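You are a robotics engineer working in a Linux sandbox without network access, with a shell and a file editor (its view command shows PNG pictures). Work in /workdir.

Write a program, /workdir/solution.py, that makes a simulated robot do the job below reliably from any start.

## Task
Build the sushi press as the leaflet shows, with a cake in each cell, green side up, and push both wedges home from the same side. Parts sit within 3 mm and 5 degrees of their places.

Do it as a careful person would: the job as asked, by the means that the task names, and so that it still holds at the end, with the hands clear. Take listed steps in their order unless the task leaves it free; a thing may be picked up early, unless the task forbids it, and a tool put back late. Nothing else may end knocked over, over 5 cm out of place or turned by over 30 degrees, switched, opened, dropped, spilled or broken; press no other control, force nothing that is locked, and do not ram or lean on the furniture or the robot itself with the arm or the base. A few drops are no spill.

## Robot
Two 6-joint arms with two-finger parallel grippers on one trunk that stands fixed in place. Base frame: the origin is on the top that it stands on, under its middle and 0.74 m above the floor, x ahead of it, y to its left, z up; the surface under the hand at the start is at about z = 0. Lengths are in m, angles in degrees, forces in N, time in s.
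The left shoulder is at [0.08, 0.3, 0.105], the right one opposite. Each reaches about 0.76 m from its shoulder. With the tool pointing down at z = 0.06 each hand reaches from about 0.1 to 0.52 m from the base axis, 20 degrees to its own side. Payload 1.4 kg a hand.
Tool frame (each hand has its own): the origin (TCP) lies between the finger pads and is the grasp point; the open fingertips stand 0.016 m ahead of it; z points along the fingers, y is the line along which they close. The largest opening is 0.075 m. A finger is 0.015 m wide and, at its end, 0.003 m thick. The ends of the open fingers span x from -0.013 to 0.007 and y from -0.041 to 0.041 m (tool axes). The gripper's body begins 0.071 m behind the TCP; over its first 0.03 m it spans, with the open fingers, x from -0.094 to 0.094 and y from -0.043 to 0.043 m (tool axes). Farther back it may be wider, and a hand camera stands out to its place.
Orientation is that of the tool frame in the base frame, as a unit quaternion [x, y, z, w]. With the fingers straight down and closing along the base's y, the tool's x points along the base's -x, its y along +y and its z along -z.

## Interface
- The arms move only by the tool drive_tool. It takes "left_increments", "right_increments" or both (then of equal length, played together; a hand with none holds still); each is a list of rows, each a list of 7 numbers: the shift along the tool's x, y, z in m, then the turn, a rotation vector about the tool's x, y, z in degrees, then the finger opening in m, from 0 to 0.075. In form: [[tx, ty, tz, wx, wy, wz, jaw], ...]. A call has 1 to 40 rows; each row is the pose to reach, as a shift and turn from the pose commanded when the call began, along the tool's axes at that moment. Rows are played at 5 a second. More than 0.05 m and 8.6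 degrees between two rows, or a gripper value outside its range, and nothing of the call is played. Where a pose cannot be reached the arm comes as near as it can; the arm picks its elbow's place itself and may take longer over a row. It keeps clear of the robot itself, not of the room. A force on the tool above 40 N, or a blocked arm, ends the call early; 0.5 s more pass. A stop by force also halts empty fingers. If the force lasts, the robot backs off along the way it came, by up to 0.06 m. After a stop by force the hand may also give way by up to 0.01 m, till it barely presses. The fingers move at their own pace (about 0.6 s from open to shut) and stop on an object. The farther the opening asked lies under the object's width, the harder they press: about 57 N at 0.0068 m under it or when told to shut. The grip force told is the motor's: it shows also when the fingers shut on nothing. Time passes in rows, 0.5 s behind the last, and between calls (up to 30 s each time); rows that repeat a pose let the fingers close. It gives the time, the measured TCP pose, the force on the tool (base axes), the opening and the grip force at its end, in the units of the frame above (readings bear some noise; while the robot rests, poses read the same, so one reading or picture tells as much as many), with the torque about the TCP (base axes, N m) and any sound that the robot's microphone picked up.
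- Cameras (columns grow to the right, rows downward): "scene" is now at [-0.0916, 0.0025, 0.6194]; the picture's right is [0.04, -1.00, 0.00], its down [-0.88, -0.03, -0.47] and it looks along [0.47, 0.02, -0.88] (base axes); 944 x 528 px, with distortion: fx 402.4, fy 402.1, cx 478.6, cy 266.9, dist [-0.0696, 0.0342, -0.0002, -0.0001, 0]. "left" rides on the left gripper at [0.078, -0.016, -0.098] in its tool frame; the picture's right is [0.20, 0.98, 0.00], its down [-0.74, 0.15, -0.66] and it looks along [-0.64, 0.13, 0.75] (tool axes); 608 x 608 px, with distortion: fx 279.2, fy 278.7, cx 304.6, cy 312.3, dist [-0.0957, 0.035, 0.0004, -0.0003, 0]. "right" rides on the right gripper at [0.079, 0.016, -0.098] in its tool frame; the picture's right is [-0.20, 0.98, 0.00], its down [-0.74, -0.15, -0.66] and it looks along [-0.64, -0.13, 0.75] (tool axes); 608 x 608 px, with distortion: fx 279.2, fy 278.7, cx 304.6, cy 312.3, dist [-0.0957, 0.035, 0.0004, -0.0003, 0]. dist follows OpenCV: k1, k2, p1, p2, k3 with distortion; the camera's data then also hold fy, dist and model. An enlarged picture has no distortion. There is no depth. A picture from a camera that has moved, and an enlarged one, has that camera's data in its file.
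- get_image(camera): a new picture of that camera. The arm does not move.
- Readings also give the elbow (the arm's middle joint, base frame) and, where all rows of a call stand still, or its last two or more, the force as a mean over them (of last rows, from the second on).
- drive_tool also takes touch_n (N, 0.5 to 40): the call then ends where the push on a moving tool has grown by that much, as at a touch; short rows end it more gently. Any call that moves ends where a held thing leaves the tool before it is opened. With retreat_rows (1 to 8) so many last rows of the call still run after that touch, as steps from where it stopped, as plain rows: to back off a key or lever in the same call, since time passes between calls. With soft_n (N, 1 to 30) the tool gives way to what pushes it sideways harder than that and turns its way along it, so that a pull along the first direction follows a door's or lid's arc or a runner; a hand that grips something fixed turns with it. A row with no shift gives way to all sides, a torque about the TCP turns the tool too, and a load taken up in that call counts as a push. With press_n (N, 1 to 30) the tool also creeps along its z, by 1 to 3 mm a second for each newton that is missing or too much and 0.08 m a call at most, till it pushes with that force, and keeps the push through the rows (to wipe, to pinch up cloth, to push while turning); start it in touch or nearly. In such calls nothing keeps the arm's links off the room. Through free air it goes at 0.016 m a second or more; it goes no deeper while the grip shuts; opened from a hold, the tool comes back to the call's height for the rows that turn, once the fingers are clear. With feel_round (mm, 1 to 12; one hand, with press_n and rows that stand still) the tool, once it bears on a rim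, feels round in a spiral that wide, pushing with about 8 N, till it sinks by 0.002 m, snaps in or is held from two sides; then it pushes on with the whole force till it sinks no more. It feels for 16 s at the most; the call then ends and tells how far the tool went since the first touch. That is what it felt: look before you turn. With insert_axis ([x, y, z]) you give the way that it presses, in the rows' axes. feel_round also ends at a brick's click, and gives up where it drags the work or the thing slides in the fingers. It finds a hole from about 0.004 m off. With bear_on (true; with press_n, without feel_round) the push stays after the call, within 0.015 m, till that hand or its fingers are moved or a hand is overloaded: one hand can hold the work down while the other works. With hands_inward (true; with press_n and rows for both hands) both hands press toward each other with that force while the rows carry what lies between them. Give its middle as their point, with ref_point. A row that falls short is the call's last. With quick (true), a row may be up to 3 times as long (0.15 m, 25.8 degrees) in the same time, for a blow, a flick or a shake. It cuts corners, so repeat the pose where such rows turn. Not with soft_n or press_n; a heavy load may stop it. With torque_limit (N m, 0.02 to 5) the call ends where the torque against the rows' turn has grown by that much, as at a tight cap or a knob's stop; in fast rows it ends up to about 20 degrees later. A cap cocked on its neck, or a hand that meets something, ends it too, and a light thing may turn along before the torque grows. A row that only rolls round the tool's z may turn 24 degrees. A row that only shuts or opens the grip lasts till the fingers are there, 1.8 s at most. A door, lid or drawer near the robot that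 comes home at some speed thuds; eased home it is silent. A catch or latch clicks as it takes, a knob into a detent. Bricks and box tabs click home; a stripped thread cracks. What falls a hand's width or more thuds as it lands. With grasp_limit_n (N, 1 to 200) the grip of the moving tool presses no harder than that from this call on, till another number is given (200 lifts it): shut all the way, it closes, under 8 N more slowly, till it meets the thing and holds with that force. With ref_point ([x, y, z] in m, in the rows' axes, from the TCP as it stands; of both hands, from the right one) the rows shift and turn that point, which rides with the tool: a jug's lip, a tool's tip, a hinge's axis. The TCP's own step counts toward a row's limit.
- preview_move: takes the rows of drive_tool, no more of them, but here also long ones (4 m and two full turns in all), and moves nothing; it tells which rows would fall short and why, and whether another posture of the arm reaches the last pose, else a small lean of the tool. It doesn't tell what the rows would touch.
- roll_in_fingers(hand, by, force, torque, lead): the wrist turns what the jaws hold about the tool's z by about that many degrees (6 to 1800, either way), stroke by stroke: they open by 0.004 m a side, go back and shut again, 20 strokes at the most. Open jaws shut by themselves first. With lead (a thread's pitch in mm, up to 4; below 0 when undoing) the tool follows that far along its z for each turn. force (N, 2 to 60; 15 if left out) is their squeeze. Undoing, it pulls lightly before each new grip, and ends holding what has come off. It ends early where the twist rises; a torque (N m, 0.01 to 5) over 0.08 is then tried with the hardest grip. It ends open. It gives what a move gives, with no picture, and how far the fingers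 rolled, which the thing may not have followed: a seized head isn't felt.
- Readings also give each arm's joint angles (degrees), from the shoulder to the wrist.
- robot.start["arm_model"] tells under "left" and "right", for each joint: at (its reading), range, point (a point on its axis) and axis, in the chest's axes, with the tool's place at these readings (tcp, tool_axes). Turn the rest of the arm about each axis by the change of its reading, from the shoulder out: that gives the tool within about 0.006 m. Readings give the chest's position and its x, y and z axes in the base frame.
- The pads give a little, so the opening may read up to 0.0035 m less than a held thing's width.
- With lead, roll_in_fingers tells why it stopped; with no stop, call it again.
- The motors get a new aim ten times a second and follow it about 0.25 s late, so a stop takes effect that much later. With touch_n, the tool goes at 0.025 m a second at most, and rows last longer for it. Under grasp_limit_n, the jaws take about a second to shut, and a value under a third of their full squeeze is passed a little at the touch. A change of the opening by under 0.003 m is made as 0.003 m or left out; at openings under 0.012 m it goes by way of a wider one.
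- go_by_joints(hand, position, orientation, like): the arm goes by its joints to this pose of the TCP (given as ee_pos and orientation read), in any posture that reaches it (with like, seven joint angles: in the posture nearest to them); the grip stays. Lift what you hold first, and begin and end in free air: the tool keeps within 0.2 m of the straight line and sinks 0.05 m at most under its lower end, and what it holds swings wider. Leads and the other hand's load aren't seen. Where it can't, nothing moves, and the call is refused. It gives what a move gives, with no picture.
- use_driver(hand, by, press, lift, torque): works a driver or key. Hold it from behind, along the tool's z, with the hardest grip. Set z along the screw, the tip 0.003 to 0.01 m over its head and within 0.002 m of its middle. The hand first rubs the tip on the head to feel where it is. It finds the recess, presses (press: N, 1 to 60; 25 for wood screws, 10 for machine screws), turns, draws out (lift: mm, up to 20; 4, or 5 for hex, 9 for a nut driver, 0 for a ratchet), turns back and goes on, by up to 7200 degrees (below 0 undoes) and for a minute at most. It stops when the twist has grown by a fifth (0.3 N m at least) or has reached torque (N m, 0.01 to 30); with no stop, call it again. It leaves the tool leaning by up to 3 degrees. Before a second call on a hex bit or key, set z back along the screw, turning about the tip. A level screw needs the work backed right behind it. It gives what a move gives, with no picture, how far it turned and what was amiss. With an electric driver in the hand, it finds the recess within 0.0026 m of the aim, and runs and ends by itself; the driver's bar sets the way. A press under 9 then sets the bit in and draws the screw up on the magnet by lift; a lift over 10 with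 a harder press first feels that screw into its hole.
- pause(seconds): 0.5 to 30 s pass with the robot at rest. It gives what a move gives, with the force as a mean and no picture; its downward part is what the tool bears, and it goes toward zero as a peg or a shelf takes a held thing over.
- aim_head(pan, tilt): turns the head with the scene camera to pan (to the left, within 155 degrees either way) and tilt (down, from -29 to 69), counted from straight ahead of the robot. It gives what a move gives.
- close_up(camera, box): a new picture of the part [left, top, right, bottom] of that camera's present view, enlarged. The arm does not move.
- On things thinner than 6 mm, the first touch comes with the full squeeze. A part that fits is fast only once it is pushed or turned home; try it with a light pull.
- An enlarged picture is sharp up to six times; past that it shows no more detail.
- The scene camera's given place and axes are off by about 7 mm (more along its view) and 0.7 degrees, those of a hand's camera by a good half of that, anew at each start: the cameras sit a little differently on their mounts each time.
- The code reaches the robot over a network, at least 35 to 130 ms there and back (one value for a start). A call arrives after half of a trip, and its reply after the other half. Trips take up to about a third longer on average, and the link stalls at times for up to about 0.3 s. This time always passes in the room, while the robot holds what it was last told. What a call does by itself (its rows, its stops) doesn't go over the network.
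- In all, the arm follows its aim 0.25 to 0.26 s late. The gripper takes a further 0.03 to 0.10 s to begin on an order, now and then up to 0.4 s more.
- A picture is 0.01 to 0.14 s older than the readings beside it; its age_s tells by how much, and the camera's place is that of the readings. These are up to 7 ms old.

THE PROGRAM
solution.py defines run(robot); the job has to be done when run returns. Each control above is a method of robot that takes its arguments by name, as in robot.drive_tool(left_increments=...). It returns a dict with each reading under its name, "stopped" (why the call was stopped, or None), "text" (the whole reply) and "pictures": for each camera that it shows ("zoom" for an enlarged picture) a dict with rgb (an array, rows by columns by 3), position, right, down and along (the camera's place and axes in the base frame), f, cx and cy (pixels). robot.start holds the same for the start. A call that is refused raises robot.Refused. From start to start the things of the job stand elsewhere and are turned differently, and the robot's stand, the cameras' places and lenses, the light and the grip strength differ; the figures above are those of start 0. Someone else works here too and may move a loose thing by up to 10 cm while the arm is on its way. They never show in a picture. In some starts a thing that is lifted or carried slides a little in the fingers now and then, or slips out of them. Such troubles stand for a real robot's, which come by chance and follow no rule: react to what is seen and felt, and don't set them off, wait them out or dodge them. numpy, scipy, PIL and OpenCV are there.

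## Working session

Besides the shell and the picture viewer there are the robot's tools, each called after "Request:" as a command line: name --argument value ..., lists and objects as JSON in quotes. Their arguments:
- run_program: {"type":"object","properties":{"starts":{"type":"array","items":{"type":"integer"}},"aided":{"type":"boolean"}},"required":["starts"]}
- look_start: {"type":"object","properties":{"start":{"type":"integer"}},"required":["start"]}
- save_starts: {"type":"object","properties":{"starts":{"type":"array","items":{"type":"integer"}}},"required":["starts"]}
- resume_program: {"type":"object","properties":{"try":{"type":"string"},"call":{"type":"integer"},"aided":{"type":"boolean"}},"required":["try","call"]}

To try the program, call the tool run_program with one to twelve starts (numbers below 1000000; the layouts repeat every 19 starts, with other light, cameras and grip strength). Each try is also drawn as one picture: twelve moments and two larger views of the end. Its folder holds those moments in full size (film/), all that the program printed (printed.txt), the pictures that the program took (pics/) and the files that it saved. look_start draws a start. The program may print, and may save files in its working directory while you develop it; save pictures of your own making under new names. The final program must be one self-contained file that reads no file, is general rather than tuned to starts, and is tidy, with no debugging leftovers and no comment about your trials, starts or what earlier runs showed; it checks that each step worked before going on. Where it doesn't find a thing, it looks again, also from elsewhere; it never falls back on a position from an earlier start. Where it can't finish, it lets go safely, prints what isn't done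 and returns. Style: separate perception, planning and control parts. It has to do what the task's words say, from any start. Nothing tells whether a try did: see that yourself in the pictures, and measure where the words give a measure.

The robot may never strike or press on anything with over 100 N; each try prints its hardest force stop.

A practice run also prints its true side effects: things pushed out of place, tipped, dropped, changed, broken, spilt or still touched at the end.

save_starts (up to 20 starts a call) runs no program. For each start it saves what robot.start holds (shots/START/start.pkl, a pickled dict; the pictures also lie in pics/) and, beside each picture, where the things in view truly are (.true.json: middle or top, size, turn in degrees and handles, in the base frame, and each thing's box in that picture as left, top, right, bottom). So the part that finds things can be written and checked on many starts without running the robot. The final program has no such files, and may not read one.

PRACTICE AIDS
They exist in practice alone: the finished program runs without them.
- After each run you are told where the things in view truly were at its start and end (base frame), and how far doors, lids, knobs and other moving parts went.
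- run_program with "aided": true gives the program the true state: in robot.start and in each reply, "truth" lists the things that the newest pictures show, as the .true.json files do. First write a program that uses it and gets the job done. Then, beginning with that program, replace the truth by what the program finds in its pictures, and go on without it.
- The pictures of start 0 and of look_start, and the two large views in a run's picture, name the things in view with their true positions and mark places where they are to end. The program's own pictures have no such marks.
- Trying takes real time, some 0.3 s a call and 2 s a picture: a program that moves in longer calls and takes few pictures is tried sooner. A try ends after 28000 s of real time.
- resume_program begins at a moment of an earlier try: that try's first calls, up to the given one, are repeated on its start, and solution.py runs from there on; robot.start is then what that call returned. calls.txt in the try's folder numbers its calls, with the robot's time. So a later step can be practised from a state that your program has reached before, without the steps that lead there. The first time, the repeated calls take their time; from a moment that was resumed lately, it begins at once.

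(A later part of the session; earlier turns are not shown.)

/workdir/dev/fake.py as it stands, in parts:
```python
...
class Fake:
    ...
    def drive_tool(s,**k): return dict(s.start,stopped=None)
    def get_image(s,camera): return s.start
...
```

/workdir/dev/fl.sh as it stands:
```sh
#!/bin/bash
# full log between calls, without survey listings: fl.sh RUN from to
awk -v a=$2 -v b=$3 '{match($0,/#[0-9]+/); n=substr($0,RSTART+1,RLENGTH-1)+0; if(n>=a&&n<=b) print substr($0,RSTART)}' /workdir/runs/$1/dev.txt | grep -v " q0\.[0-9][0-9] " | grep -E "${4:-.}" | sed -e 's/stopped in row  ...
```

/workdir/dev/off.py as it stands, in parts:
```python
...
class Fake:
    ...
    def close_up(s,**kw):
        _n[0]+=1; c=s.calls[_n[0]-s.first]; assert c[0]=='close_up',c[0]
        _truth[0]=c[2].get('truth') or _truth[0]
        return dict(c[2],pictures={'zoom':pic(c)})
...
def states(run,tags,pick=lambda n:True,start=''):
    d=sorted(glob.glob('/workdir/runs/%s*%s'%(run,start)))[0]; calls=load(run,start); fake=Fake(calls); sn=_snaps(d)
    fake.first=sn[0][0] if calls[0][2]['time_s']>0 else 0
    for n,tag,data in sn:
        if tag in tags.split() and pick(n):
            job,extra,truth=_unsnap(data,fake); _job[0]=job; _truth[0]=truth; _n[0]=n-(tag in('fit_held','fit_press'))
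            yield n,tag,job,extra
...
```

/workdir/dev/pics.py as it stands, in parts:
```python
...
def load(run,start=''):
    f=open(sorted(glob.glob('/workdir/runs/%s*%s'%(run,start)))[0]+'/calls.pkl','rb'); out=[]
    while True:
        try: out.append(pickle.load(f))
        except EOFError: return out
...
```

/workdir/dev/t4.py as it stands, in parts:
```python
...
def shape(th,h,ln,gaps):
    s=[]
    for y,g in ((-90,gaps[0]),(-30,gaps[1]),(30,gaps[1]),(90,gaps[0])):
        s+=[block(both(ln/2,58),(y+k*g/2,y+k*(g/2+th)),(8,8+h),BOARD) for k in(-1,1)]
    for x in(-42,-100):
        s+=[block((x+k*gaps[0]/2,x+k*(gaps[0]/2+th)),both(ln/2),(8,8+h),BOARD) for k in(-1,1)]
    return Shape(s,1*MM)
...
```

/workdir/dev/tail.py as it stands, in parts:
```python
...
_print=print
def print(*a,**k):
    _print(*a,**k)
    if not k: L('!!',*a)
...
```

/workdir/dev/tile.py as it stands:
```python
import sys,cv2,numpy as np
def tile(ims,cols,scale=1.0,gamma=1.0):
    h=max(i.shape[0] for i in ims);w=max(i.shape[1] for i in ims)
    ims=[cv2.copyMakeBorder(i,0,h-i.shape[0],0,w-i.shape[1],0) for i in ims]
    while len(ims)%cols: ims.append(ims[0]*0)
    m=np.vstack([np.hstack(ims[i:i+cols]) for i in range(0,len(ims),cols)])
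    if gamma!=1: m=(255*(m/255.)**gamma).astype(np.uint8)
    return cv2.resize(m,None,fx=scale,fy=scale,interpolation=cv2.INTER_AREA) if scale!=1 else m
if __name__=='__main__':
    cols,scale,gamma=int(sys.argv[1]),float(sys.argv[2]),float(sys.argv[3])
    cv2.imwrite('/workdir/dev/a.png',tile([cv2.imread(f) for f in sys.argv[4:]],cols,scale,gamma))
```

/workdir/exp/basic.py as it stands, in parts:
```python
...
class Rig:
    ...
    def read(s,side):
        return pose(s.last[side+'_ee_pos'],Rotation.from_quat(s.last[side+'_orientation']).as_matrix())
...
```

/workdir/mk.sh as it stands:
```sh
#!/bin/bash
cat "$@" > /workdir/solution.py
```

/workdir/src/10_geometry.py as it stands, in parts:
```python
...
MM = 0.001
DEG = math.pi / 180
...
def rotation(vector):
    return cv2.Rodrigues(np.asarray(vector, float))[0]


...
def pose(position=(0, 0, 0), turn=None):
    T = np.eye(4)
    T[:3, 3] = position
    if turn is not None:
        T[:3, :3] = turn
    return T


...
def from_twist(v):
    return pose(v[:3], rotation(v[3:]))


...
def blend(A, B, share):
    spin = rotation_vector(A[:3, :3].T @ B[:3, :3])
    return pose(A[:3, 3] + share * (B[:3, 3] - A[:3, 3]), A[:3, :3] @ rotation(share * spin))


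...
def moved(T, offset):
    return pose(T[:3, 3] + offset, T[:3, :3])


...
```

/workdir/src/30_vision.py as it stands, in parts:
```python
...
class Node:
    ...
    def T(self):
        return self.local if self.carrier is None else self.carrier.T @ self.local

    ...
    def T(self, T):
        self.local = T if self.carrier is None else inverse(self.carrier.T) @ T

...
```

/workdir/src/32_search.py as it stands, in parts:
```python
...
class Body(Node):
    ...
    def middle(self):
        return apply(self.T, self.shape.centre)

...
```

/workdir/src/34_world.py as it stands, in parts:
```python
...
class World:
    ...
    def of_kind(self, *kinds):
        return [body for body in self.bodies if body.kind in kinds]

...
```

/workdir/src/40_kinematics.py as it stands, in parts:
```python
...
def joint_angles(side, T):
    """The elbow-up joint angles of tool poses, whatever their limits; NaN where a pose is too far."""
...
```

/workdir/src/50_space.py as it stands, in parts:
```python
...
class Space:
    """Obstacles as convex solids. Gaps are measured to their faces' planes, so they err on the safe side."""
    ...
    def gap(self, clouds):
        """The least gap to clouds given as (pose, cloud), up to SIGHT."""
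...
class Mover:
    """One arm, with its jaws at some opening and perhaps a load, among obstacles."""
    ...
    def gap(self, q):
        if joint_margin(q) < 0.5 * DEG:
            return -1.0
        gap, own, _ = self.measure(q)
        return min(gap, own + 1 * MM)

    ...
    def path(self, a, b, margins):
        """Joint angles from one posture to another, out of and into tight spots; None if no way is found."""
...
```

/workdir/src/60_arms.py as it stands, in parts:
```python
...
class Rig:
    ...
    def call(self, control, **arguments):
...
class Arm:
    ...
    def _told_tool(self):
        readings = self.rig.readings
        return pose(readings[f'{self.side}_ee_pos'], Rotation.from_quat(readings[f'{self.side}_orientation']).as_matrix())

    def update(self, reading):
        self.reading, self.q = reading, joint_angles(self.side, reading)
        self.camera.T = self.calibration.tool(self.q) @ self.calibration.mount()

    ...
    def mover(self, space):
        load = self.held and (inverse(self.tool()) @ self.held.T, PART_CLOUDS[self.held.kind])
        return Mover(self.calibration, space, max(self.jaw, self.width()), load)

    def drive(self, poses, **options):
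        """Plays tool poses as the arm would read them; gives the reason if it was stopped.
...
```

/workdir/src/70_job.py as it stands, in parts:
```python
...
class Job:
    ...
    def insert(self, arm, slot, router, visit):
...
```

View /workdir/dev/a.png

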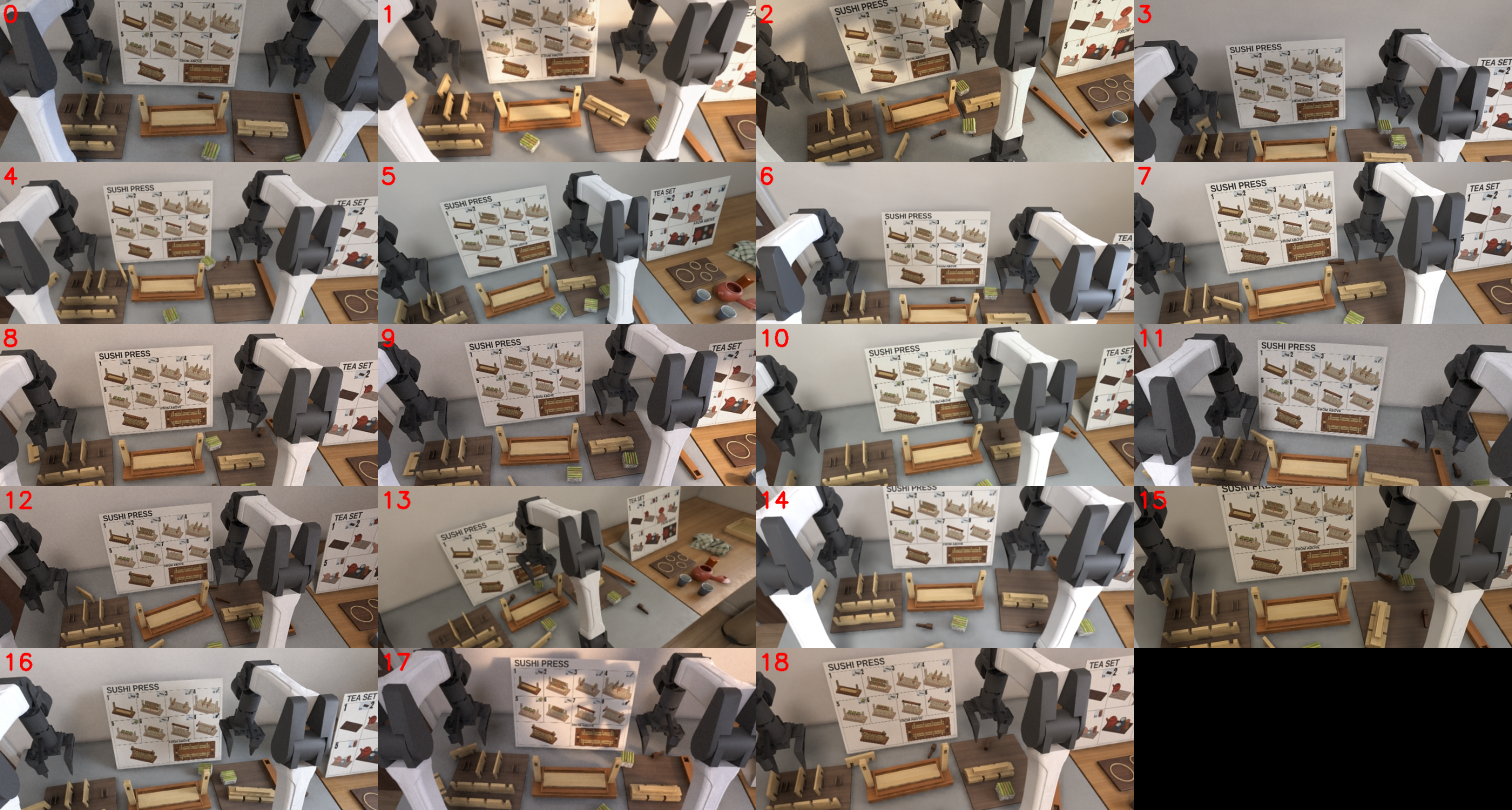

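```bash
cd /workdir && ls runs/029_start1/film; python3 dev/tile.py 4 0.4 1 runs/029_start1/ov/010_005_survey.jpg $(ls runs/029_start1/film/* | head -7); W=160 dev/fl.sh 029_start1 0 290 "drive.*(stop|STOP|heard|sound)" | grep -v "} \?T\|T[0-9]" | head
```

```text
00_0s.png
01_74s.png
02_142s.png
03_205s.png
04_320s.png
05_442s.png
06_684s.png
07_943s.png
08_1169s.png
09_1368s.png
10_1690s.png
11_1849s.png
#287 drive right 29 [-85. 81.6 -6.6] {} F [-1. -0.4 0.1] w 25.1 stopped in row 26 (right hand): the held thing left the tool; the comm 
```

View /workdir/dev/a.png

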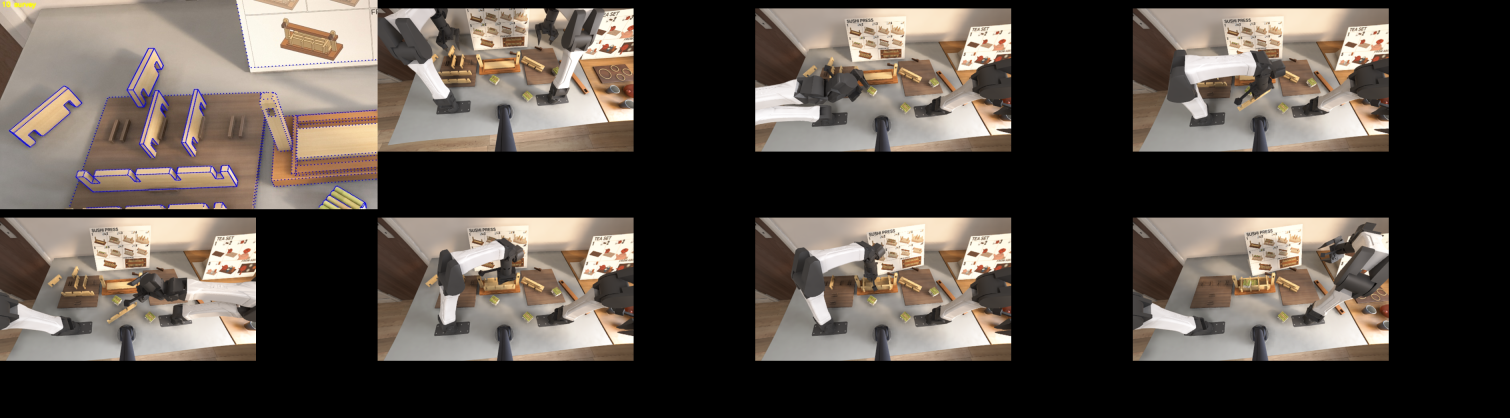

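```bash
cd /workdir && cat > dev/lf.py <<'EOF'
exec(open('/workdir/dev/off.py').read())
_log=open('/dev/null','w')
calls=load('029','start1')
for i,c in enumerate(calls[:262]):
    for t in c[2].get('truth') or []:
        if 'leaflet' in t['name'] and c[0]=='close_up' and 'sushi' in t['name']: _print(i,round(c[2]['time_s']),[round(v*1000) for v in t['centre']],t['yaw'],t['tilt'],end=' | ')
_print()
n,tag,job,extra=list(states('029','pick',lambda n:n>100,'start1'))[0]
leaf=job.world.of_kind('leaflet')[0]; sp=Space([leaf])
prev=None; out=[]
for i,c in enumerate(calls[:262]):
    if c[0]=='drive_tool' and 300<c[2]['time_s']<460:
        side='left' if 'left_increments' in c[1] else 'right'; arm=job.arms[side]
        p=calls[i-1][2]; T0=pose(p[side+'_ee_pos'],Rotation.from_quat(p[side+'_orientation']).as_matrix()) if side+'_ee_pos' in p else None
        if T0 is None: continue
        g=min(Mover(arm.calibration,sp,c[2][side+'_gripper_width']).gap(joint_angles(side,T0@from_twist(np.r_[r[:3],np.array(r[3:6])*DEG]))) for r in c[1][side+'_increments'])
        if g<0.03: out.append('%d(%.0fs):%.0f'%(i,c[2]['time_s'],g/MM))
_print(out)
EOF
python3 dev/lf.py | cut -c1-1500
```

```text
Traceback (most recent call last):
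  File "/workdir/dev/lf.py", line 6, in <module>
    if 'leaflet' in t['name'] and c[0]=='close_up' and 'sushi' in t['name']: _print(i,round(c[2]['time_s']),[round(v*1000) for v in t['centre']],t['yaw'],t['tilt'],end=' | ')
                                                                                            ~~~~^^^^^^^^^^
KeyError: 'time_s'
```

```bash
cd /workdir && sed -i "s/round(c\[2\]\['time_s'\]),\[round/[round/" dev/lf.py && python3 dev/lf.py | cut -c1-1800
```

```text
58 [590, -10, 133] -90.0 0 | 61 [590, -10, 133] -90.0 0 | 64 [590, -10, 133] -90.0 0 | 67 [590, -10, 133] -90.0 0 | 69 [590, -10, 133] -90.0 0 | 86 [590, -10, 133] -90.0 0 | 88 [590, -10, 133] -90.0 0 | 93 [590, -10, 133] -90.0 0 | 253 [564, -164, 133] -78.0 0 | 256 [564, -164, 133] -78.0 0 | 258 [564, -164, 133] -78.0 0 | 261 [564, -164, 133] -78.0 0 | 
['135(349s):27']
```

```bash
cd /workdir && W=120 dev/fl.sh 029_start1 90 200 "PICK|PUT|!!" ; python3 - <<'EOF'
import sys; sys.path.insert(0,'/workdir')
from dev.pics import *; from dev.tile import tile
calls=load('029','start1'); ims=[]
for i,c in enumerate(calls[:262]):
    if c[0]=='close_up' and c[1]['camera']=='scene' and i>90:
        im=pic(c)['rgb'][...,::-1].copy(); cv2.putText(im,str(i),(5,60),0,2,(0,0,255),4); ims.append(im)
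cv2.imwrite('/workdir/dev/a.png',tile(ims,4,0.38))
EOF
```

```text
#93 PICK near long wall left w10 tilt 0 jaw 28 g0.6 c0.0 at [276.4 304.5 48. ] 
#107 PUT left w10 tilt 1 jaw 20 g0.0 c0.1 drop 0.0 at [290.4 8.2 62.7]
#119 PICK left end wall left w10 tilt 15 cam-low jaw 28 g1.7 c0.0 at [374.3 529.5 33.9] 
#133 PUT left w10 tilt 15 cam-low jaw 20 g0.0 c3.1 drop 0.004 at [368.9 94.2 66.7]
#145 PICK right end wall left w10 tilt 24 cam-low jaw 28 g2.0 c0.0 at [429.4 367.3 52.1] 
#158 PUT left w10 tilt 30 cam-low jaw 20 g0.0 c3.1 drop 0.004 at [272.8 -78.1 74.3]
#172 PICK left divider left w6 tilt 15 cam-low jaw 24 g0.6 c0.0 at [367.8 269.5 41.8] 
#185 PUT left w6 tilt 15 cam-low jaw 16 g0.0 c0.2 drop 0.0 at [315.5 36.2 62.7]
#198 PICK right divider left w6 tilt 15 cam-low jaw 24 g0.6 c0.0 at [378.4 329.3 41.7] 
```

View /workdir/dev/a.png

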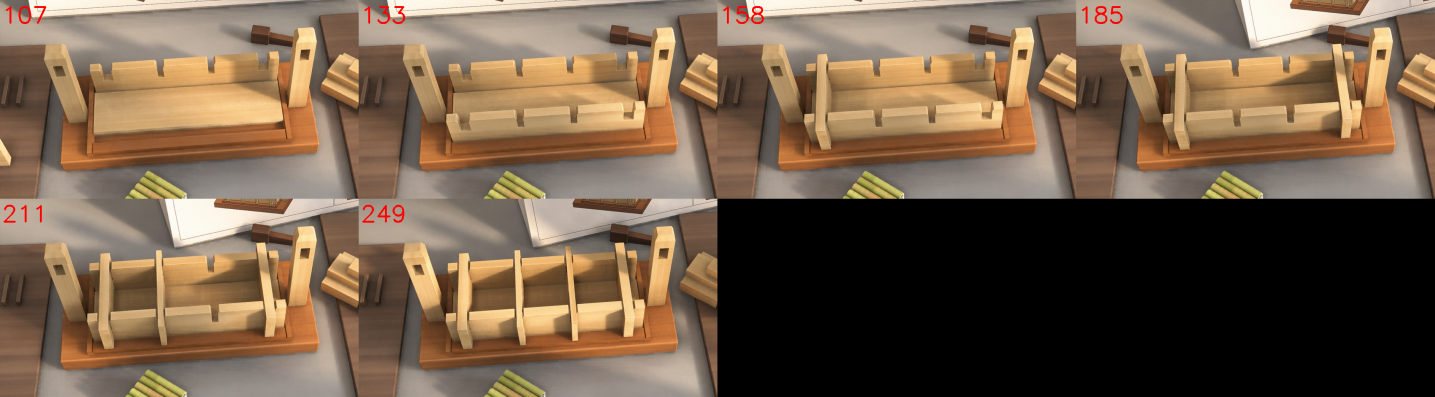

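```bash
cd /workdir && cat > dev/lf.py <<'EOF'
exec(open('/workdir/dev/off.py').read())
_log=open('/dev/null','w')
calls=load('029','start1')
n,tag,job,extra=list(states('029','put',lambda n:n==157,'start1'))[0]
leaf=job.world.of_kind('leaflet')[0]; _print('leaflet',leaf.T[:3,3]/MM,leaf.middle()/MM); sp=Space([leaf]); arm=job.arms['left']
for i,c in enumerate(calls[:186]):
    p=c[2]
    if c[0]=='drive_tool' and 158<i and 'left_increments' in c[1]:
        Ts=[T0@pose(r[:3],rotation(np.array(r[3:6])*DEG)) for r in c[1]['left_increments']]
        m=arm.mover(sp) if i<170 else Mover(arm.calibration,sp,0.03)
        gs=[m.gap(joint_angles('left',T)) for T in Ts]; k=int(np.argmin(gs))
        if i<163 or gs[k]<0.05: _print(i,len(Ts),'gap %.0f'%(gs[k]/MM),'row',k,Ts[k][:3,3]/MM,'end',np.array(p['left_ee_pos'])/MM,'err',(Ts[-1][:3,3]-p['left_ee_pos'])/MM,'F',p['left_contact_force'],'q',np.round(p['left_joint angles']),p['stopped'],[l for l in p['text'].split('\n') if 'ound' in l or 'short' in l])
    if 'left_ee_pos' in p: T0=pose(p['left_ee_pos'],Rotation.from_quat(p['left_orientation']).as_matrix())
EOF
python3 dev/lf.py | cut -c1-330; cat src/50_space.py
```

```text
leaflet [507.2  -6.9   0.5] [583.1  -6.5 129.5]
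159 5 gap 30 row 0 [432.4 367.1  69. ] end [432.5 366.1 112.8] err [0.5 1.1 0.9] F [-0.9, -0.6, -1.9] q [-12.  13.   0.  93.  53.  82. -18.] None []
160 21 gap 16 row 7 [446.5 212.4 140.1] end [277.6 -68.1 134.4] err [ 0.4 -0.6 -2. ] F [-0.6, 1.7, -1.2] q [ 64.  29.   0.  66.  73. 115.  58.] None []
161 3 gap 30 row 0 [277.7 -68.1 130.6] end [278.4 -68.3 118.8] err [-0.9  0.1  0.6] F [-0.3, 2.9, -1.3] q [ 64.  29.   0.  70.  70. 115.  58.] None []
163 2 gap 30 row 0 [277.3 -67.5 118.8] end [277.6 -67.6 118.4] err [-0.3  0.1  0.4] F [0.2, -2.4, 0.0] q [ 64.  29.   0.  70.  69. 115.  58.] None []
164 4 gap 30 row 0 [277.5 -67.6 111.2] end [277.5 -67.   95.6] err [-0.3 -0.7  1.3] F [-0.1, -0.4, -1.1] q [ 64.  28.   0.  76.  64. 115.  58.] None []
166 2 gap 30 row 0 [276.6 -67.3  96.2] end [277.2 -66.7  96.8] err [-0.6 -0.6 -0.6] F [-0.1, -1.6, 0.9] q [ 64.  27.   0.  77.  63. 115.  58.] None []
168 2 gap 30 row 0 [277.2 -66.5  97.1] end [277.5 -67.5  97.9] err [-0.3  1.  -0.8] F [-0.3, 1.1, -0.6] q [ 64.  27.   0.  77.  63. 115.  58.] None []
169 4 gap 30 row 0 [277.4 -67.6  91.1] end [276.5 -68.   78.4] err [ 0.6  0.3 -0.9] F [0.0, -0.9, 3.1] q [ 64.  28.   0.  81.  59. 115.  59.] None []
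170 1 gap 30 row 0 [276.5 -68.   78.4] end [276.7 -68.2  78.3] err [-0.2  0.2  0.1] F [1.3, -1.4, 1.5] q [ 64.  28.   0.  81.  58. 115.  59.] None []
171 5 gap 30 row 0 [276.9 -68.3  84.7] end [276.6 -67.4 101.3] err [ 1.  -1.3  2.5] F [0.7, -0.1, -0.9] q [ 64.  27.   0.  76.  64. 115.  58.] None []
173 3 gap 30 row 0 [276.6 -66.7 103.2] end [278.  -66.8 113.5] err [-1.2  0.2  0.7] F [-1.2, 1.7, -1.9] q [ 64.  27.   0.  73.  66. 115.  58.] None []
174 1 gap 30 row 0 [278.  -66.8 113.5] end [278.  -66.9 113.5] err [0.  0.1 0. ] F [0.1, 0.2, 0.3] q [ 64.  27.   0.  73.  66. 115.  58.] None []
175 16 gap 30 row 0 [281.5 -63.7 111.1] end [371.9 273.9  89.6] err [-1.2 -1.5 -3.2] F [1.9, -0.3, 1.0] q [  5.   7.   0. 104.  56.  90.  -0.] None []
176 3 gap 30 row 0 [371.7 273.7  85.6] end [370.9 272.1  75.9] err [ 0.6  1.6 -1.4] F [0.2, 0.0, 0.1] q [  5.   7.   0. 107.  52.  90.  -1.] None []
178 2 gap 30 row 0 [370.2 271.7  75.7] end [369.3 271.5  74.6] err [0.9 0.2 1.1] F [0.8, 0.2, 1.3] q [  5.   7.   0. 108.  52.  90.  -0.] None []
179 5 gap 30 row 0 [369.2 271.5  67.3] end [369.  270.8  45.9] err [-0.2  0.6 -0.4] F [1.2, -0.6, 0.5] q [  5.   8.   0. 113.  46.  90.  -0.] None []
180 2 gap 30 row 0 [368.9 270.9  41.8] end [369.4 270.9  41.8] err [-0.5 -0.   0. ] F [-0.1, 0.9, 0.1] q [  5.   9.   0. 114.  45.  90.  -0.] None []
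181 1 gap 30 row 0 [369.4 270.9  41.8] end [369.2 271.   41.4] err [ 0.2 -0.1  0.4] F [-1.2, 0.2, -0.3] q [  5.   9.   0. 114.  44.  90.  -0.] None []
182 1 gap 30 row 0 [369.2 271.   41.4] end [369.3 271.   41.4] err [-0.1  0.   0. ] F [0.4, -0.2, 0.5] q [  5.   9.   0. 114.  44.  90.  -0.] None []
183 3 gap 30 row 0 [369.5 270.8  49. ] end [368.5 270.9  55.5] err [ 1.3 -0.3  1.2] F [0.2, 0.2, -0.7] q [  5.   8.   0. 112.  48.  90.  -0.] None []

# ======================================================================================
# Planning: clearance and paths
# ======================================================================================
SIGHT = 30 * MM
CARRY_HEIGHT = 60 * MM


class Cloud:
    """Points that ride on a moving frame, the room that they need, and a ball round them."""

    def __init__(self, points, room=0.0):
        self.points, self.room = np.asarray(points, np.float32), room
        self.centre = (self.points.min(0) + self.points.max(0)) / 2
        self.radius = float(np.linalg.norm(self.points - self.centre, axis=1).max())


FINGER_CLOUDS = {sign: [Cloud(skin(shape.solids[:1], 4 * MM)), Cloud(skin(shape.solids[1:], 8 * MM), 1.5 * MM)]
                 for sign, shape in FINGERS.items()}
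PALM_CLOUD, CAMERA_CLOUD = Cloud(skin(PALM.solids, 12 * MM), 3 * MM), Cloud(skin(CAMERA_BODY.solids, 8 * MM), 4 * MM)
LINK_CLOUDS = {k: Cloud(skin(shape.solids, 25 * MM), 6 * MM) for k, shape in LINKS.items() if k >= 2}


class Space:
    """Obstacles as convex solids. Gaps are measured to their faces' planes, so they err on the safe side."""

    def __init__(self, nodes):
        most = max(node.shape.planes.shape[1] for node in nodes)
        stack = []
        for node in nodes:
            planes = node.shape.planes @ inverse(node.T)
            stack.append(np.concatenate([planes] + [planes[:, :1]] * (most - planes.shape[1]), 1))
        self.planes = np.concatenate(stack).transpose(1, 0, 2).astype(np.float32)

    def gap(self, clouds):
        """The least gap to clouds given as (pose, cloud), up to SIGHT."""
        centres = np.array([T[:3, :3] @ cloud.centre + T[:3, 3] for T, cloud in clouds], np.float32)
        rough = (self.planes[..., :3] @ centres.T + self.planes[..., 3:]).max(0)
        least = SIGHT
        for (T, cloud), gaps in zip(clouds, rough.T):
            near = np.nonzero(gaps < cloud.radius + cloud.room + least)[0]
            if len(near):
                planes = self.planes[:, near] @ T.astype(np.float32)
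                least = min(least, float((planes[..., :3] @ cloud.points.T + planes[..., 3:]).max(0).min()) - cloud.room)
        return least


def hand_frames(T, jaw, mount):
    """Poses of the two fingers, the palm and the camera."""
    return T @ shift(y=jaw / 2), T @ shift(y=-jaw / 2), T, T @ mount


def hand_nodes(T, jaw, mount):
    return [Node(*pair) for pair in zip(hand_frames(T, jaw, mount), (FINGERS[1], FINGERS[-1], PALM, CAMERA_BODY))]


def hand_clouds(T, jaw, mount):
    plus, minus, palm, camera = hand_frames(T, jaw, mount)
    return ([(plus, c) for c in FINGER_CLOUDS[1]] + [(minus, c) for c in FINGER_CLOUDS[-1]]
            + [(palm, PALM_CLOUD), (camera, CAMERA_CLOUD)])


def lowest(clouds):
    return min(float((cloud.points @ T[2, :3]).min() + T[2, 3]) for T, cloud in clouds)


OWN_LINKS = {k: Space([Node(np.eye(4), LINKS[k])]) for k in (0, 1)}
OWN_LINKS[2] = Space([Node(np.eye(4), Shape([block((-40, 190), both(45), (0, 95))]))])


class Mover:
    """One arm, with its jaws at some opening and perhaps a load, among obstacles."""

    def __init__(self, calibration, space, jaw, load=None):
        self.calibration, self.space, self.jaw, self.load = calibration, space, jaw, load
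        self.mount = calibration.mount()

    def clouds(self, T):
        carried = [(T @ self.load[0], self.load[1])] if self.load else []
        return hand_clouds(T, self.jaw, self.mount) + carried

    def measure(self, q):
        """The least gap to the obstacles, to the arm itself, and the height of the hand's lowest point."""
        links = self.calibration.links(q)
        clouds = self.clouds(links[-1])
        gap = self.space.gap(clouds + [(links[k], cloud) for k, cloud in LINK_CLOUDS.items()])
        own = SIGHT
        for k, space in OWN_LINKS.items():
            back = inverse(links[k])
            own = min(own, space.gap([(back @ T, cloud) for T, cloud in clouds]))
        return gap, own, lowest(clouds)

    def gap(self, q):
        if joint_margin(q) < 0.5 * DEG:
            return -1.0
        gap, own, _ = self.measure(q)
        return min(gap, own + 1 * MM)

    def is_free(self, q, margin):
        if joint_margin(q) < 1.5 * DEG:
            return False
        gap, own, height = self.measure(q)
        return gap >= margin and own >= 4 * MM and height >= CARRY_HEIGHT

    def straight(self, A, B, step=8 * MM):
        """Joint angles along the tool's straight way; None where that leaves the arm's range."""
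        qs = self.calibration.rough_joints(np.array([A] + line(A, B, step, 3 * DEG)))
        if joint_margin(qs).min() < 0.5 * DEG or np.abs(np.diff(qs, axis=0)).max() > 15 * DEG:
            return None
        return qs

    def way_out(self, q, margin):
        """A short straight way from a tight spot into free air, as joint angles; None if there is none."""
        if self.is_free(q, margin):
            return [q]
        T = self.calibration.links(q)[-1]
        home = unit((ARM_FOOT[self.calibration.side] - T[:3, 3]) * (1, 1, 0))
        tight = min(self.gap(q) - 0.7 * MM, 4 * MM)
        options = [(up + 0.8 * abs(back) + 0.9 * abs(front) + 0.0012 * lean, up, back, front, lean)
                   for up in (0, 0.015, 0.03, 0.05, 0.075, 0.1) for back in (0, 0.03, 0.07, 0.12, -0.04)
                   for front in (0, 0.04, 0.09) for lean in (0, 12, 25)]
        for _, up, back, front, lean in sorted(options)[1:]:
            end = pose(T[:3, 3] + up * Z + back * home - front * X, rotation(np.cross(Z, home) * lean * DEG) @ T[:3, :3])
            if self.is_free(self.calibration.rough_joints(end), margin):
                qs = self.straight(T, end)
                if qs is not None and all(self.gap(step) >= tight for step in qs[1:]):
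                    return [q] + list(qs[1:])
        return None

    def sweeps_free(self, a, b, margin):
        count = math.ceil(travel(a, b) / (1.6 * margin))
        order = sorted(range(1, count), key=lambda i: -(i & -i))
        return all(self.is_free(a + (b - a) * i / count, margin) for i in order)

    def connect(self, a, b, margin, tries=400):
        """A path between two free postures: straight in the joints, else by two random trees; shortened."""
        if self.sweeps_free(a, b, margin):
            return [a, b]
        rng = np.random.default_rng(1)
        trees = [[(a, None)], [(b, None)]]
        for attempt in range(tries):
            grown, other = trees[attempt % 2], trees[1 - attempt % 2]
            width = min(1.0, 0.3 + attempt / 60) * np.array([25, 30, 30, 35, 30, 40]) * DEG
            goal = np.clip(a + (b - a) * rng.random() + rng.normal(size=6) * width - np.array([0, 12, 0, 10, 0, 0]) * DEG,
                           JOINT_LOW + 3 * DEG, JOINT_HIGH - 3 * DEG)
            near = min(grown, key=lambda node: travel(node[0], goal))
            goal = near[0] + (goal - near[0]) * min(1.0, 0.25 / travel(near[0], goal))
            if not (self.is_free(goal, margin) and self.sweeps_free(near[0], goal, margin)):
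                continue
            grown.append((goal, near))
            for mate in sorted(other, key=lambda node: travel(node[0], goal))[:2]:
                if self.sweeps_free(goal, mate[0], margin):
                    path = branch(grown[-1])[::-1] + branch(mate)
                    return self.shorten(path if attempt % 2 == 0 else path[::-1], margin, rng)
        return None

    def shorten(self, path, margin, rng):
        for _ in range(25):
            i, j = sorted(rng.choice(len(path) - 1, 2, replace=False))
            a, b = (path[k] + (path[k + 1] - path[k]) * rng.random() for k in (i, j))
            if self.sweeps_free(a, b, margin):
                path = path[:i + 1] + [a, b] + path[j + 1:]
        return path

    def path(self, a, b, margins):
        """Joint angles from one posture to another, out of and into tight spots; None if no way is found."""
        for margin in margins:
            leave, enter = self.way_out(a, margin), self.way_out(b, margin)
            middle = leave and enter and self.connect(leave[-1], enter[-1], margin)
            if middle:
                return leave[:-1] + middle + enter[-2::-1]
        return None

    def viewpoints(self, target, reaches, hiders, count):
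        """Free postures in which the hand's camera sees a point, above the fingers in its picture."""
        rng = np.random.default_rng(2)
        angles = rng.uniform((-180, 125, -180), (180, 178, 180), (3000, 3))
        cameras = np.tile(np.eye(4), (len(angles), 1, 1))
        cameras[:, :3, :3] = Rotation.from_euler('ZYZ', angles, degrees=True).as_matrix()
        cameras[:, :3, 3] = target - cameras[:, :3, 2] * rng.uniform(*reaches, (len(angles), 1))
        qs = self.calibration.rough_joints(cameras @ turn(X, -20 * DEG) @ inverse(self.mount))
        fit = joint_margin(qs) > 6 * DEG
        return list(itertools.islice((q for q, T in zip(qs[fit], cameras[fit])
                                      if in_sight(T[:3, 3], target[None], hiders, 0.0)[0] and self.is_free(q, 26 * MM)), count))


def travel(a, b):
    """About how far the hand's farthest point goes between two postures."""
    return float(np.linalg.norm((b - a) * (0.5, 0.45, 0.4, 0.27, 0.2, 0.16))) + 1e-9


def branch(node):
    return [node[0]] + (branch(node[1]) if node[1] else [])
```

```bash
cd /workdir && cat dev/patch0.py; cat > dev/patch.py <<'EOF'
import sys; sys.path.insert(0,'/workdir')
from dev.pics import load
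calls=load('029','start1'); arm=job.arms['left']; rob=job.rig.robot
def P(p): return pose(p['left_ee_pos'],Rotation.from_quat(p['left_orientation']).as_matrix())
def leaf(tag):
    r=rob.get_image(camera='scene'); t=[t for t in r['truth'] if 'press leaflet' in t['name']]
    r2=rob.close_up(camera='scene',box=[230,0,560,260]); cv2.imwrite('lf_%s.png'%tag,r2['pictures']['zoom']['rgb'][...,::-1])
    r3=rob.close_up(camera='right',box=[0,0,608,608]); t=t or [t for t in r3['truth'] if 'press leaflet' in t['name']]
    print(tag,[(x['centre'],x['yaw']) for x in t],arm.reading[:3,3]/MM)
arm.update(P(job.rig.readings))
T0=P(calls[157][2]) if 'left_ee_pos' in calls[157][2] else arm.reading
rob.drive_tool(**calls[159][1]); T0=P(calls[159][2])
job.rig.call('pause',seconds=0.5); arm.update(arm._told_tool()); arm.command=arm.reading
Ts=[T0@pose(r[:3],rotation(np.array(r[3:6])*DEG)) for r in calls[160][1]['left_increments']]
for k in range(12):
    arm.drive([blend(arm.command,Ts[k],.5),Ts[k]])
    if k>=4: leaf('%02d'%k)
STOP=True
EOF
echo "/workdir/runs/029_start1 157" > dev/resume.txt; ./mk.sh src/*.py dev/tail.py
```

```text
for s,t in zip(job.world.slots,leaflet_slots()):
    b=s.body; s.__dict__.update(t.__dict__); s.body=b
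```

Request:
resume_program --try "029_start1" --call 157 --aided true

```text
start 1: the program ran to its end; ended at 406 s after 38 calls; force stops 0; side effects: sushi end1 is still touched; picture: runs/030_start1/film.png
truly, at the start (base frame, m): sushi press base middle [0.325, 0.01, 0.07], turned -90.0 degrees; long mould wall middle [0.22, 0.307, 0.03], turned -92.0 degrees; thick end wall middle [0.415, 0.505, 0.019], turned -35.0 degrees; thin divider middle [0.38, 0.331, 0.027], turned -2.0 degrees; long mould wall middle [0.278, 0.305, 0.03], turned -92.0 degrees; thick end wall middle [0.479, 0.363, 0.024], turned 174.0 degrees; thin divider middle [0.377, 0.271, 0.027], turned -2.0 degrees; knotweed sushi cake middle [0.215, 0.049, 0.015], turned 142.0 degrees; knotweed sushi cake middle [0.088, -0.145, 0.015], turned -53.0 degrees; knotweed sushi cake middle [0.239, -0.373, 0.023], turned -69.0 degrees; pressing lid middle [0.317, -0.224, 0.027], turned 51.0 degrees; cross bar middle [0.206, -0.491, 0.007], turned -162.0 degrees; wedge middle [0.463, -0.3, 0.018], turned -38.0 degrees; wedge middle [0.431, -0.103, 0.01], turned 165.0 degrees; sushi mould board middle [0.32, 0.303, 0.008], turned -92.0 degrees; sushi cake board middle [0.315, -0.292, 0.004], turned -90.0 degrees
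truly, at the end (base frame, m): sushi press base middle [0.325, 0.01, 0.07], turned -90.0 degrees; long mould wall middle [0.358, 0.011, 0.044], turned 90.0 degrees; thick end wall middle [0.326, 0.097, 0.047], turned 180.0 degrees; thin divider middle [0.38, 0.331, 0.027], turned -2.0 degrees; long mould wall middle [0.292, 0.011, 0.044], turned 90.0 degrees; thick end wall middle [0.45, 0.075, 0.11], turned -179.0 degrees; thin divider middle [0.377, 0.271, 0.027], turned -2.0 degrees; knotweed sushi cake middle [0.215, 0.049, 0.015], turned 142.0 degrees; knotweed sushi cake middle [0.088, -0.145, 0.015], turned -53.0 degrees; knotweed sushi cake middle [0.239, -0.373, 0.023], turned -69.0 degrees; pressing lid middle [0.317, -0.224, 0.027], turned 51.0 degrees; cross bar middle [0.206, -0.491, 0.007], turned -162.0 degrees; wedge middle [0.463, -0.3, 0.018], turned -38.0 degrees; wedge middle [0.431, -0.103, 0.01], turned 165.0 degrees; sushi press leaflet middle [0.59, -0.01, 0.133], turned -90.0 degrees; blue tea bowl middle [-0.023, -0.72, 0.023], turned -90.0 degrees
04 [] [451.3 303.  136.6]
05 [] [452.3 273.1 141.4]
06 [] [452.2 244.5 141.6]
07 [] [447.5 213.3 140.6]
08 [] [440.8 180.6 141.4]
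09 [] [431.1 145.3 138.8]
10 [([0.59, -0.01, 0.133], -90.0)] [418.3 112.  137.3]
11 [([0.59, -0.01, 0.133], -90.0)] [402.5  79.3 137.7]
```

```bash
cd /workdir && python3 dev/tile.py 3 0.7 0.8 runs/030_start1/lf_0{5,6,7,8,9}.png runs/030_start1/lf_10.png; cat > dev/patch.py <<'EOF'
r=job.rig.robot.get_image(camera='scene'); STOP=True
EOF
python3 - <<'EOF'
import sys; sys.path.insert(0,'/workdir')
from dev.pics import *
import numpy as np
np.set_printoptions(precision=1,suppress=True,linewidth=200)
calls=load('029','start1'); r=np.array(calls[160][1]['left_increments']); print(calls[159][2]['time_s'],calls[160][2]['time_s'],len(r)); print(calls[160][2]['text'][:300])
EOF
echo "/workdir/runs/029_start1 162" > dev/resume.txt
```

```text
386.9 391.7 21
time_s: 391.7
left_ee_pos: [0.2776, -0.0681, 0.1344]
left_orientation: [0.026, 0.971, 0.011, 0.237]
left_contact_force: [-0.6, 1.7, -1.2]
left_moment: [-0.01, 0.04, 0.01]
left_gripper_width: 0.0089
left_gripper_force: 40.2
left_joint angles: [64.2, 29.1, 0.0, 65.9, 72.8, 114.7, 58.4]
left_elbow: [0.
```

View /workdir/dev/a.png

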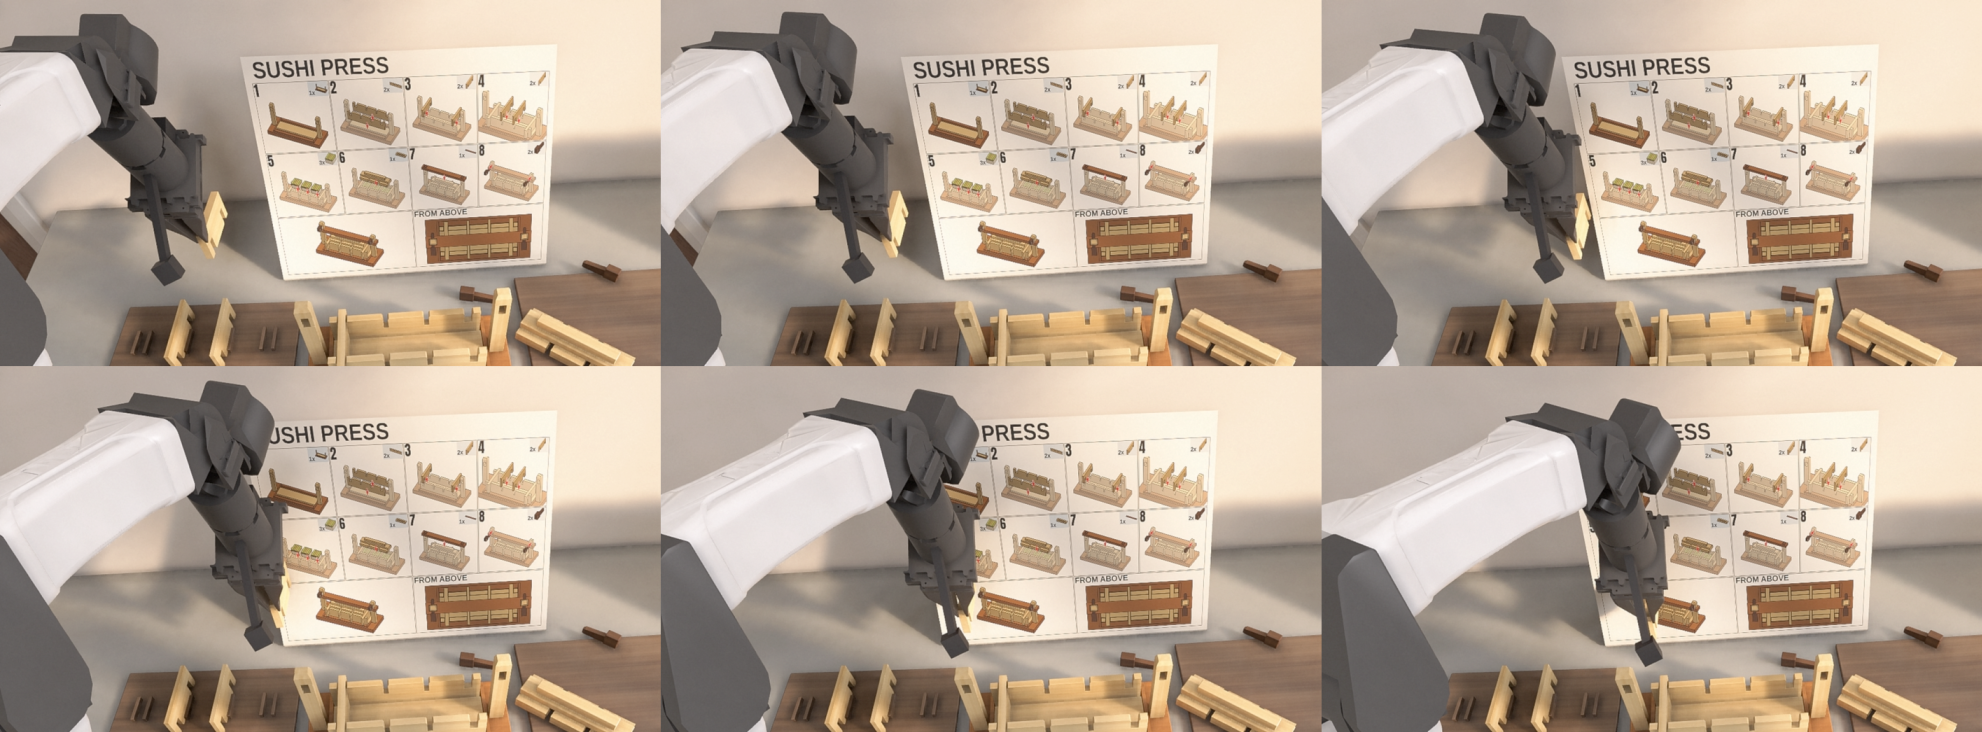

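Request:
resume_program --try "029_start1" --call 162 --aided true

```text
start 1: the program ran to its end; ended at 393 s after 1 calls; force stops 0; side effects: sushi end1 is still touched; picture: runs/031_start1/film.png
truly, at the start (base frame, m): sushi press base middle [0.325, 0.01, 0.07], turned -90.0 degrees; long mould wall middle [0.22, 0.307, 0.03], turned -92.0 degrees; thick end wall middle [0.415, 0.505, 0.019], turned -35.0 degrees; thin divider middle [0.38, 0.331, 0.027], turned -2.0 degrees; long mould wall middle [0.278, 0.305, 0.03], turned -92.0 degrees; thick end wall middle [0.479, 0.363, 0.024], turned 174.0 degrees; thin divider middle [0.377, 0.271, 0.027], turned -2.0 degrees; knotweed sushi cake middle [0.215, 0.049, 0.015], turned 142.0 degrees; knotweed sushi cake middle [0.088, -0.145, 0.015], turned -53.0 degrees; knotweed sushi cake middle [0.239, -0.373, 0.023], turned -69.0 degrees; pressing lid middle [0.317, -0.224, 0.027], turned 51.0 degrees; cross bar middle [0.206, -0.491, 0.007], turned -162.0 degrees; wedge middle [0.463, -0.3, 0.018], turned -38.0 degrees; wedge middle [0.431, -0.103, 0.01], turned 165.0 degrees; sushi mould board middle [0.32, 0.303, 0.008], turned -92.0 degrees; sushi cake board middle [0.315, -0.292, 0.004], turned -90.0 degrees
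truly, at the end (base frame, m): sushi press base middle [0.325, 0.01, 0.07], turned -90.0 degrees; long mould wall middle [0.358, 0.011, 0.044], turned 90.0 degrees; thick end wall middle [0.326, 0.097, 0.047], turned 180.0 degrees; thin divider middle [0.38, 0.331, 0.027], turned -2.0 degrees; long mould wall middle [0.292, 0.011, 0.044], turned 90.0 degrees; thick end wall middle [0.326, -0.076, 0.092], turned -180.0 degrees; thin divider middle [0.377, 0.271, 0.027], turned -2.0 degrees; knotweed sushi cake middle [0.215, 0.049, 0.015], turned 142.0 degrees; knotweed sushi cake middle [0.088, -0.145, 0.015], turned -53.0 degrees; knotweed sushi cake middle [0.239, -0.373, 0.023], turned -69.0 degrees; pressing lid middle [0.317, -0.224, 0.027], turned 51.0 degrees; cross bar middle [0.206, -0.491, 0.007], turned -162.0 degrees; wedge middle [0.463, -0.3, 0.018], turned -38.0 degrees; wedge middle [0.431, -0.103, 0.01], turned 165.0 degrees; blue tea bowl middle [-0.023, -0.72, 0.023], turned -90.0 degrees; blue tea bowl middle [0.073, -0.688, 0.023], turned -90.0 degrees
```

```bash
cd /workdir && ls runs/031_start1/pics | tail -3; python3 - <<'EOF'
import sys,glob; sys.path.insert(0,'/workdir')
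from dev.pics import *; from dev.tile import tile
calls=load('029','start1'); ims=[cv2.imread(sorted(glob.glob('/workdir/runs/031_start1/pics/*scene.png'))[-1])[:,168:776]]
for i,c in enumerate(calls[:186]):
    if c[0]=='close_up' and i>150:
        im=pic(c)['rgb'][...,::-1].copy(); cv2.putText(im,str(i),(5,60),0,2,(0,0,255),4); ims.append(cv2.resize(im,(608,608*im.shape[0]//im.shape[1])))
cv2.imwrite('/workdir/dev/a.png',tile(ims,5,0.48))
EOF
```

```text
196_zoom.png
197_scene.json
197_scene.png
```

View /workdir/dev/a.png

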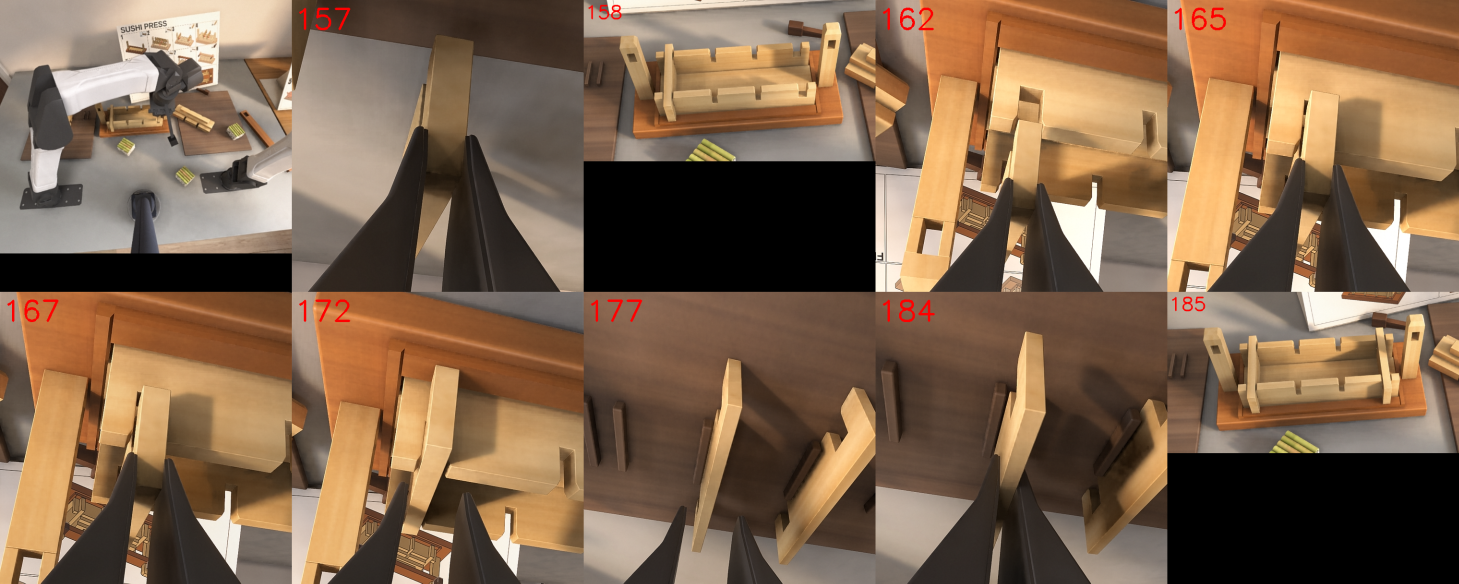

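```bash
cd /workdir && cat > dev/patch.py <<'EOF'
import sys; sys.path.insert(0,'/workdir')
from dev.pics import load
calls=load('029','start1'); arm=job.arms['left']; rob=job.rig.robot
def P(p): return pose(p['left_ee_pos'],Rotation.from_quat(p['left_orientation']).as_matrix())
rob.close_up(**calls[158][1])
job.rig.call('drive_tool',**calls[159][1]); T0=P(calls[159][2])
arm.update(arm._told_tool()); arm.command=arm.reading
Ts=[T0@pose(r[:3],rotation(np.array(r[3:6])*DEG)) for r in calls[160][1]['left_increments']]
Ts=[moved(T,(-0.03*min(1,k/4,(20-k)/6),0,0)) for k,T in enumerate(Ts)]
arm.drive(Ts); arm.drive([arm.command]*3)
rob.get_image(camera='scene')
STOP=True
EOF
echo "/workdir/runs/029_start1 157" > dev/resume.txt
```

```text
(no output)
```

Request:
resume_program --try "029_start1" --call 157 --aided true

```text
start 1: the program ran to its end; ended at 391 s after 5 calls; force stops 0; side effects: sushi end1 is still touched; picture: runs/032_start1/film.png
truly, at the start (base frame, m): sushi press base middle [0.325, 0.01, 0.07], turned -90.0 degrees; long mould wall middle [0.22, 0.307, 0.03], turned -92.0 degrees; thick end wall middle [0.415, 0.505, 0.019], turned -35.0 degrees; thin divider middle [0.38, 0.331, 0.027], turned -2.0 degrees; long mould wall middle [0.278, 0.305, 0.03], turned -92.0 degrees; thick end wall middle [0.479, 0.363, 0.024], turned 174.0 degrees; thin divider middle [0.377, 0.271, 0.027], turned -2.0 degrees; knotweed sushi cake middle [0.215, 0.049, 0.015], turned 142.0 degrees; knotweed sushi cake middle [0.088, -0.145, 0.015], turned -53.0 degrees; knotweed sushi cake middle [0.239, -0.373, 0.023], turned -69.0 degrees; pressing lid middle [0.317, -0.224, 0.027], turned 51.0 degrees; cross bar middle [0.206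, -0.491, 0.007], turned -162.0 degrees; wedge middle [0.463, -0.3, 0.018], turned -38.0 degrees; wedge middle [0.431, -0.103, 0.01], turned 165.0 degrees; sushi mould board middle [0.32, 0.303, 0.008], turned -92.0 degrees; sushi cake board middle [0.315, -0.292, 0.004], turned -90.0 degrees
truly, at the end (base frame, m): sushi press base middle [0.325, 0.01, 0.07], turned -90.0 degrees; long mould wall middle [0.358, 0.011, 0.044], turned 90.0 degrees; thick end wall middle [0.326, 0.097, 0.047], turned 180.0 degrees; thin divider middle [0.38, 0.331, 0.027], turned -2.0 degrees; long mould wall middle [0.292, 0.011, 0.044], turned 90.0 degrees; thick end wall middle [0.326, -0.076, 0.108], turned -180.0 degrees; thin divider middle [0.377, 0.271, 0.027], turned -2.0 degrees; knotweed sushi cake middle [0.215, 0.049, 0.015], turned 142.0 degrees; knotweed sushi cake middle [0.088, -0.145, 0.015], turned -53.0 degrees; knotweed sushi cake middle [0.239, -0.373, 0.023], turned -69.0 degrees; pressing lid middle [0.317, -0.224, 0.027], turned 51.0 degrees; cross bar middle [0.206, -0.491, 0.007], turned -162.0 degrees; wedge middle [0.463, -0.3, 0.018], turned -38.0 degrees; wedge middle [0.431, -0.103, 0.01], turned 165.0 degrees; blue tea bowl middle [-0.023, -0.72, 0.023], turned -90.0 degrees; blue tea bowl middle [0.073, -0.688, 0.023], turned -90.0 degrees
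```

```bash
cd /workdir && python3 dev/tile.py 2 0.7 0.8 $(ls runs/031_start1/pics/*scene.png | tail -1) $(ls runs/032_start1/pics/*scene.png | tail -1)
```

```text
(no output)
```

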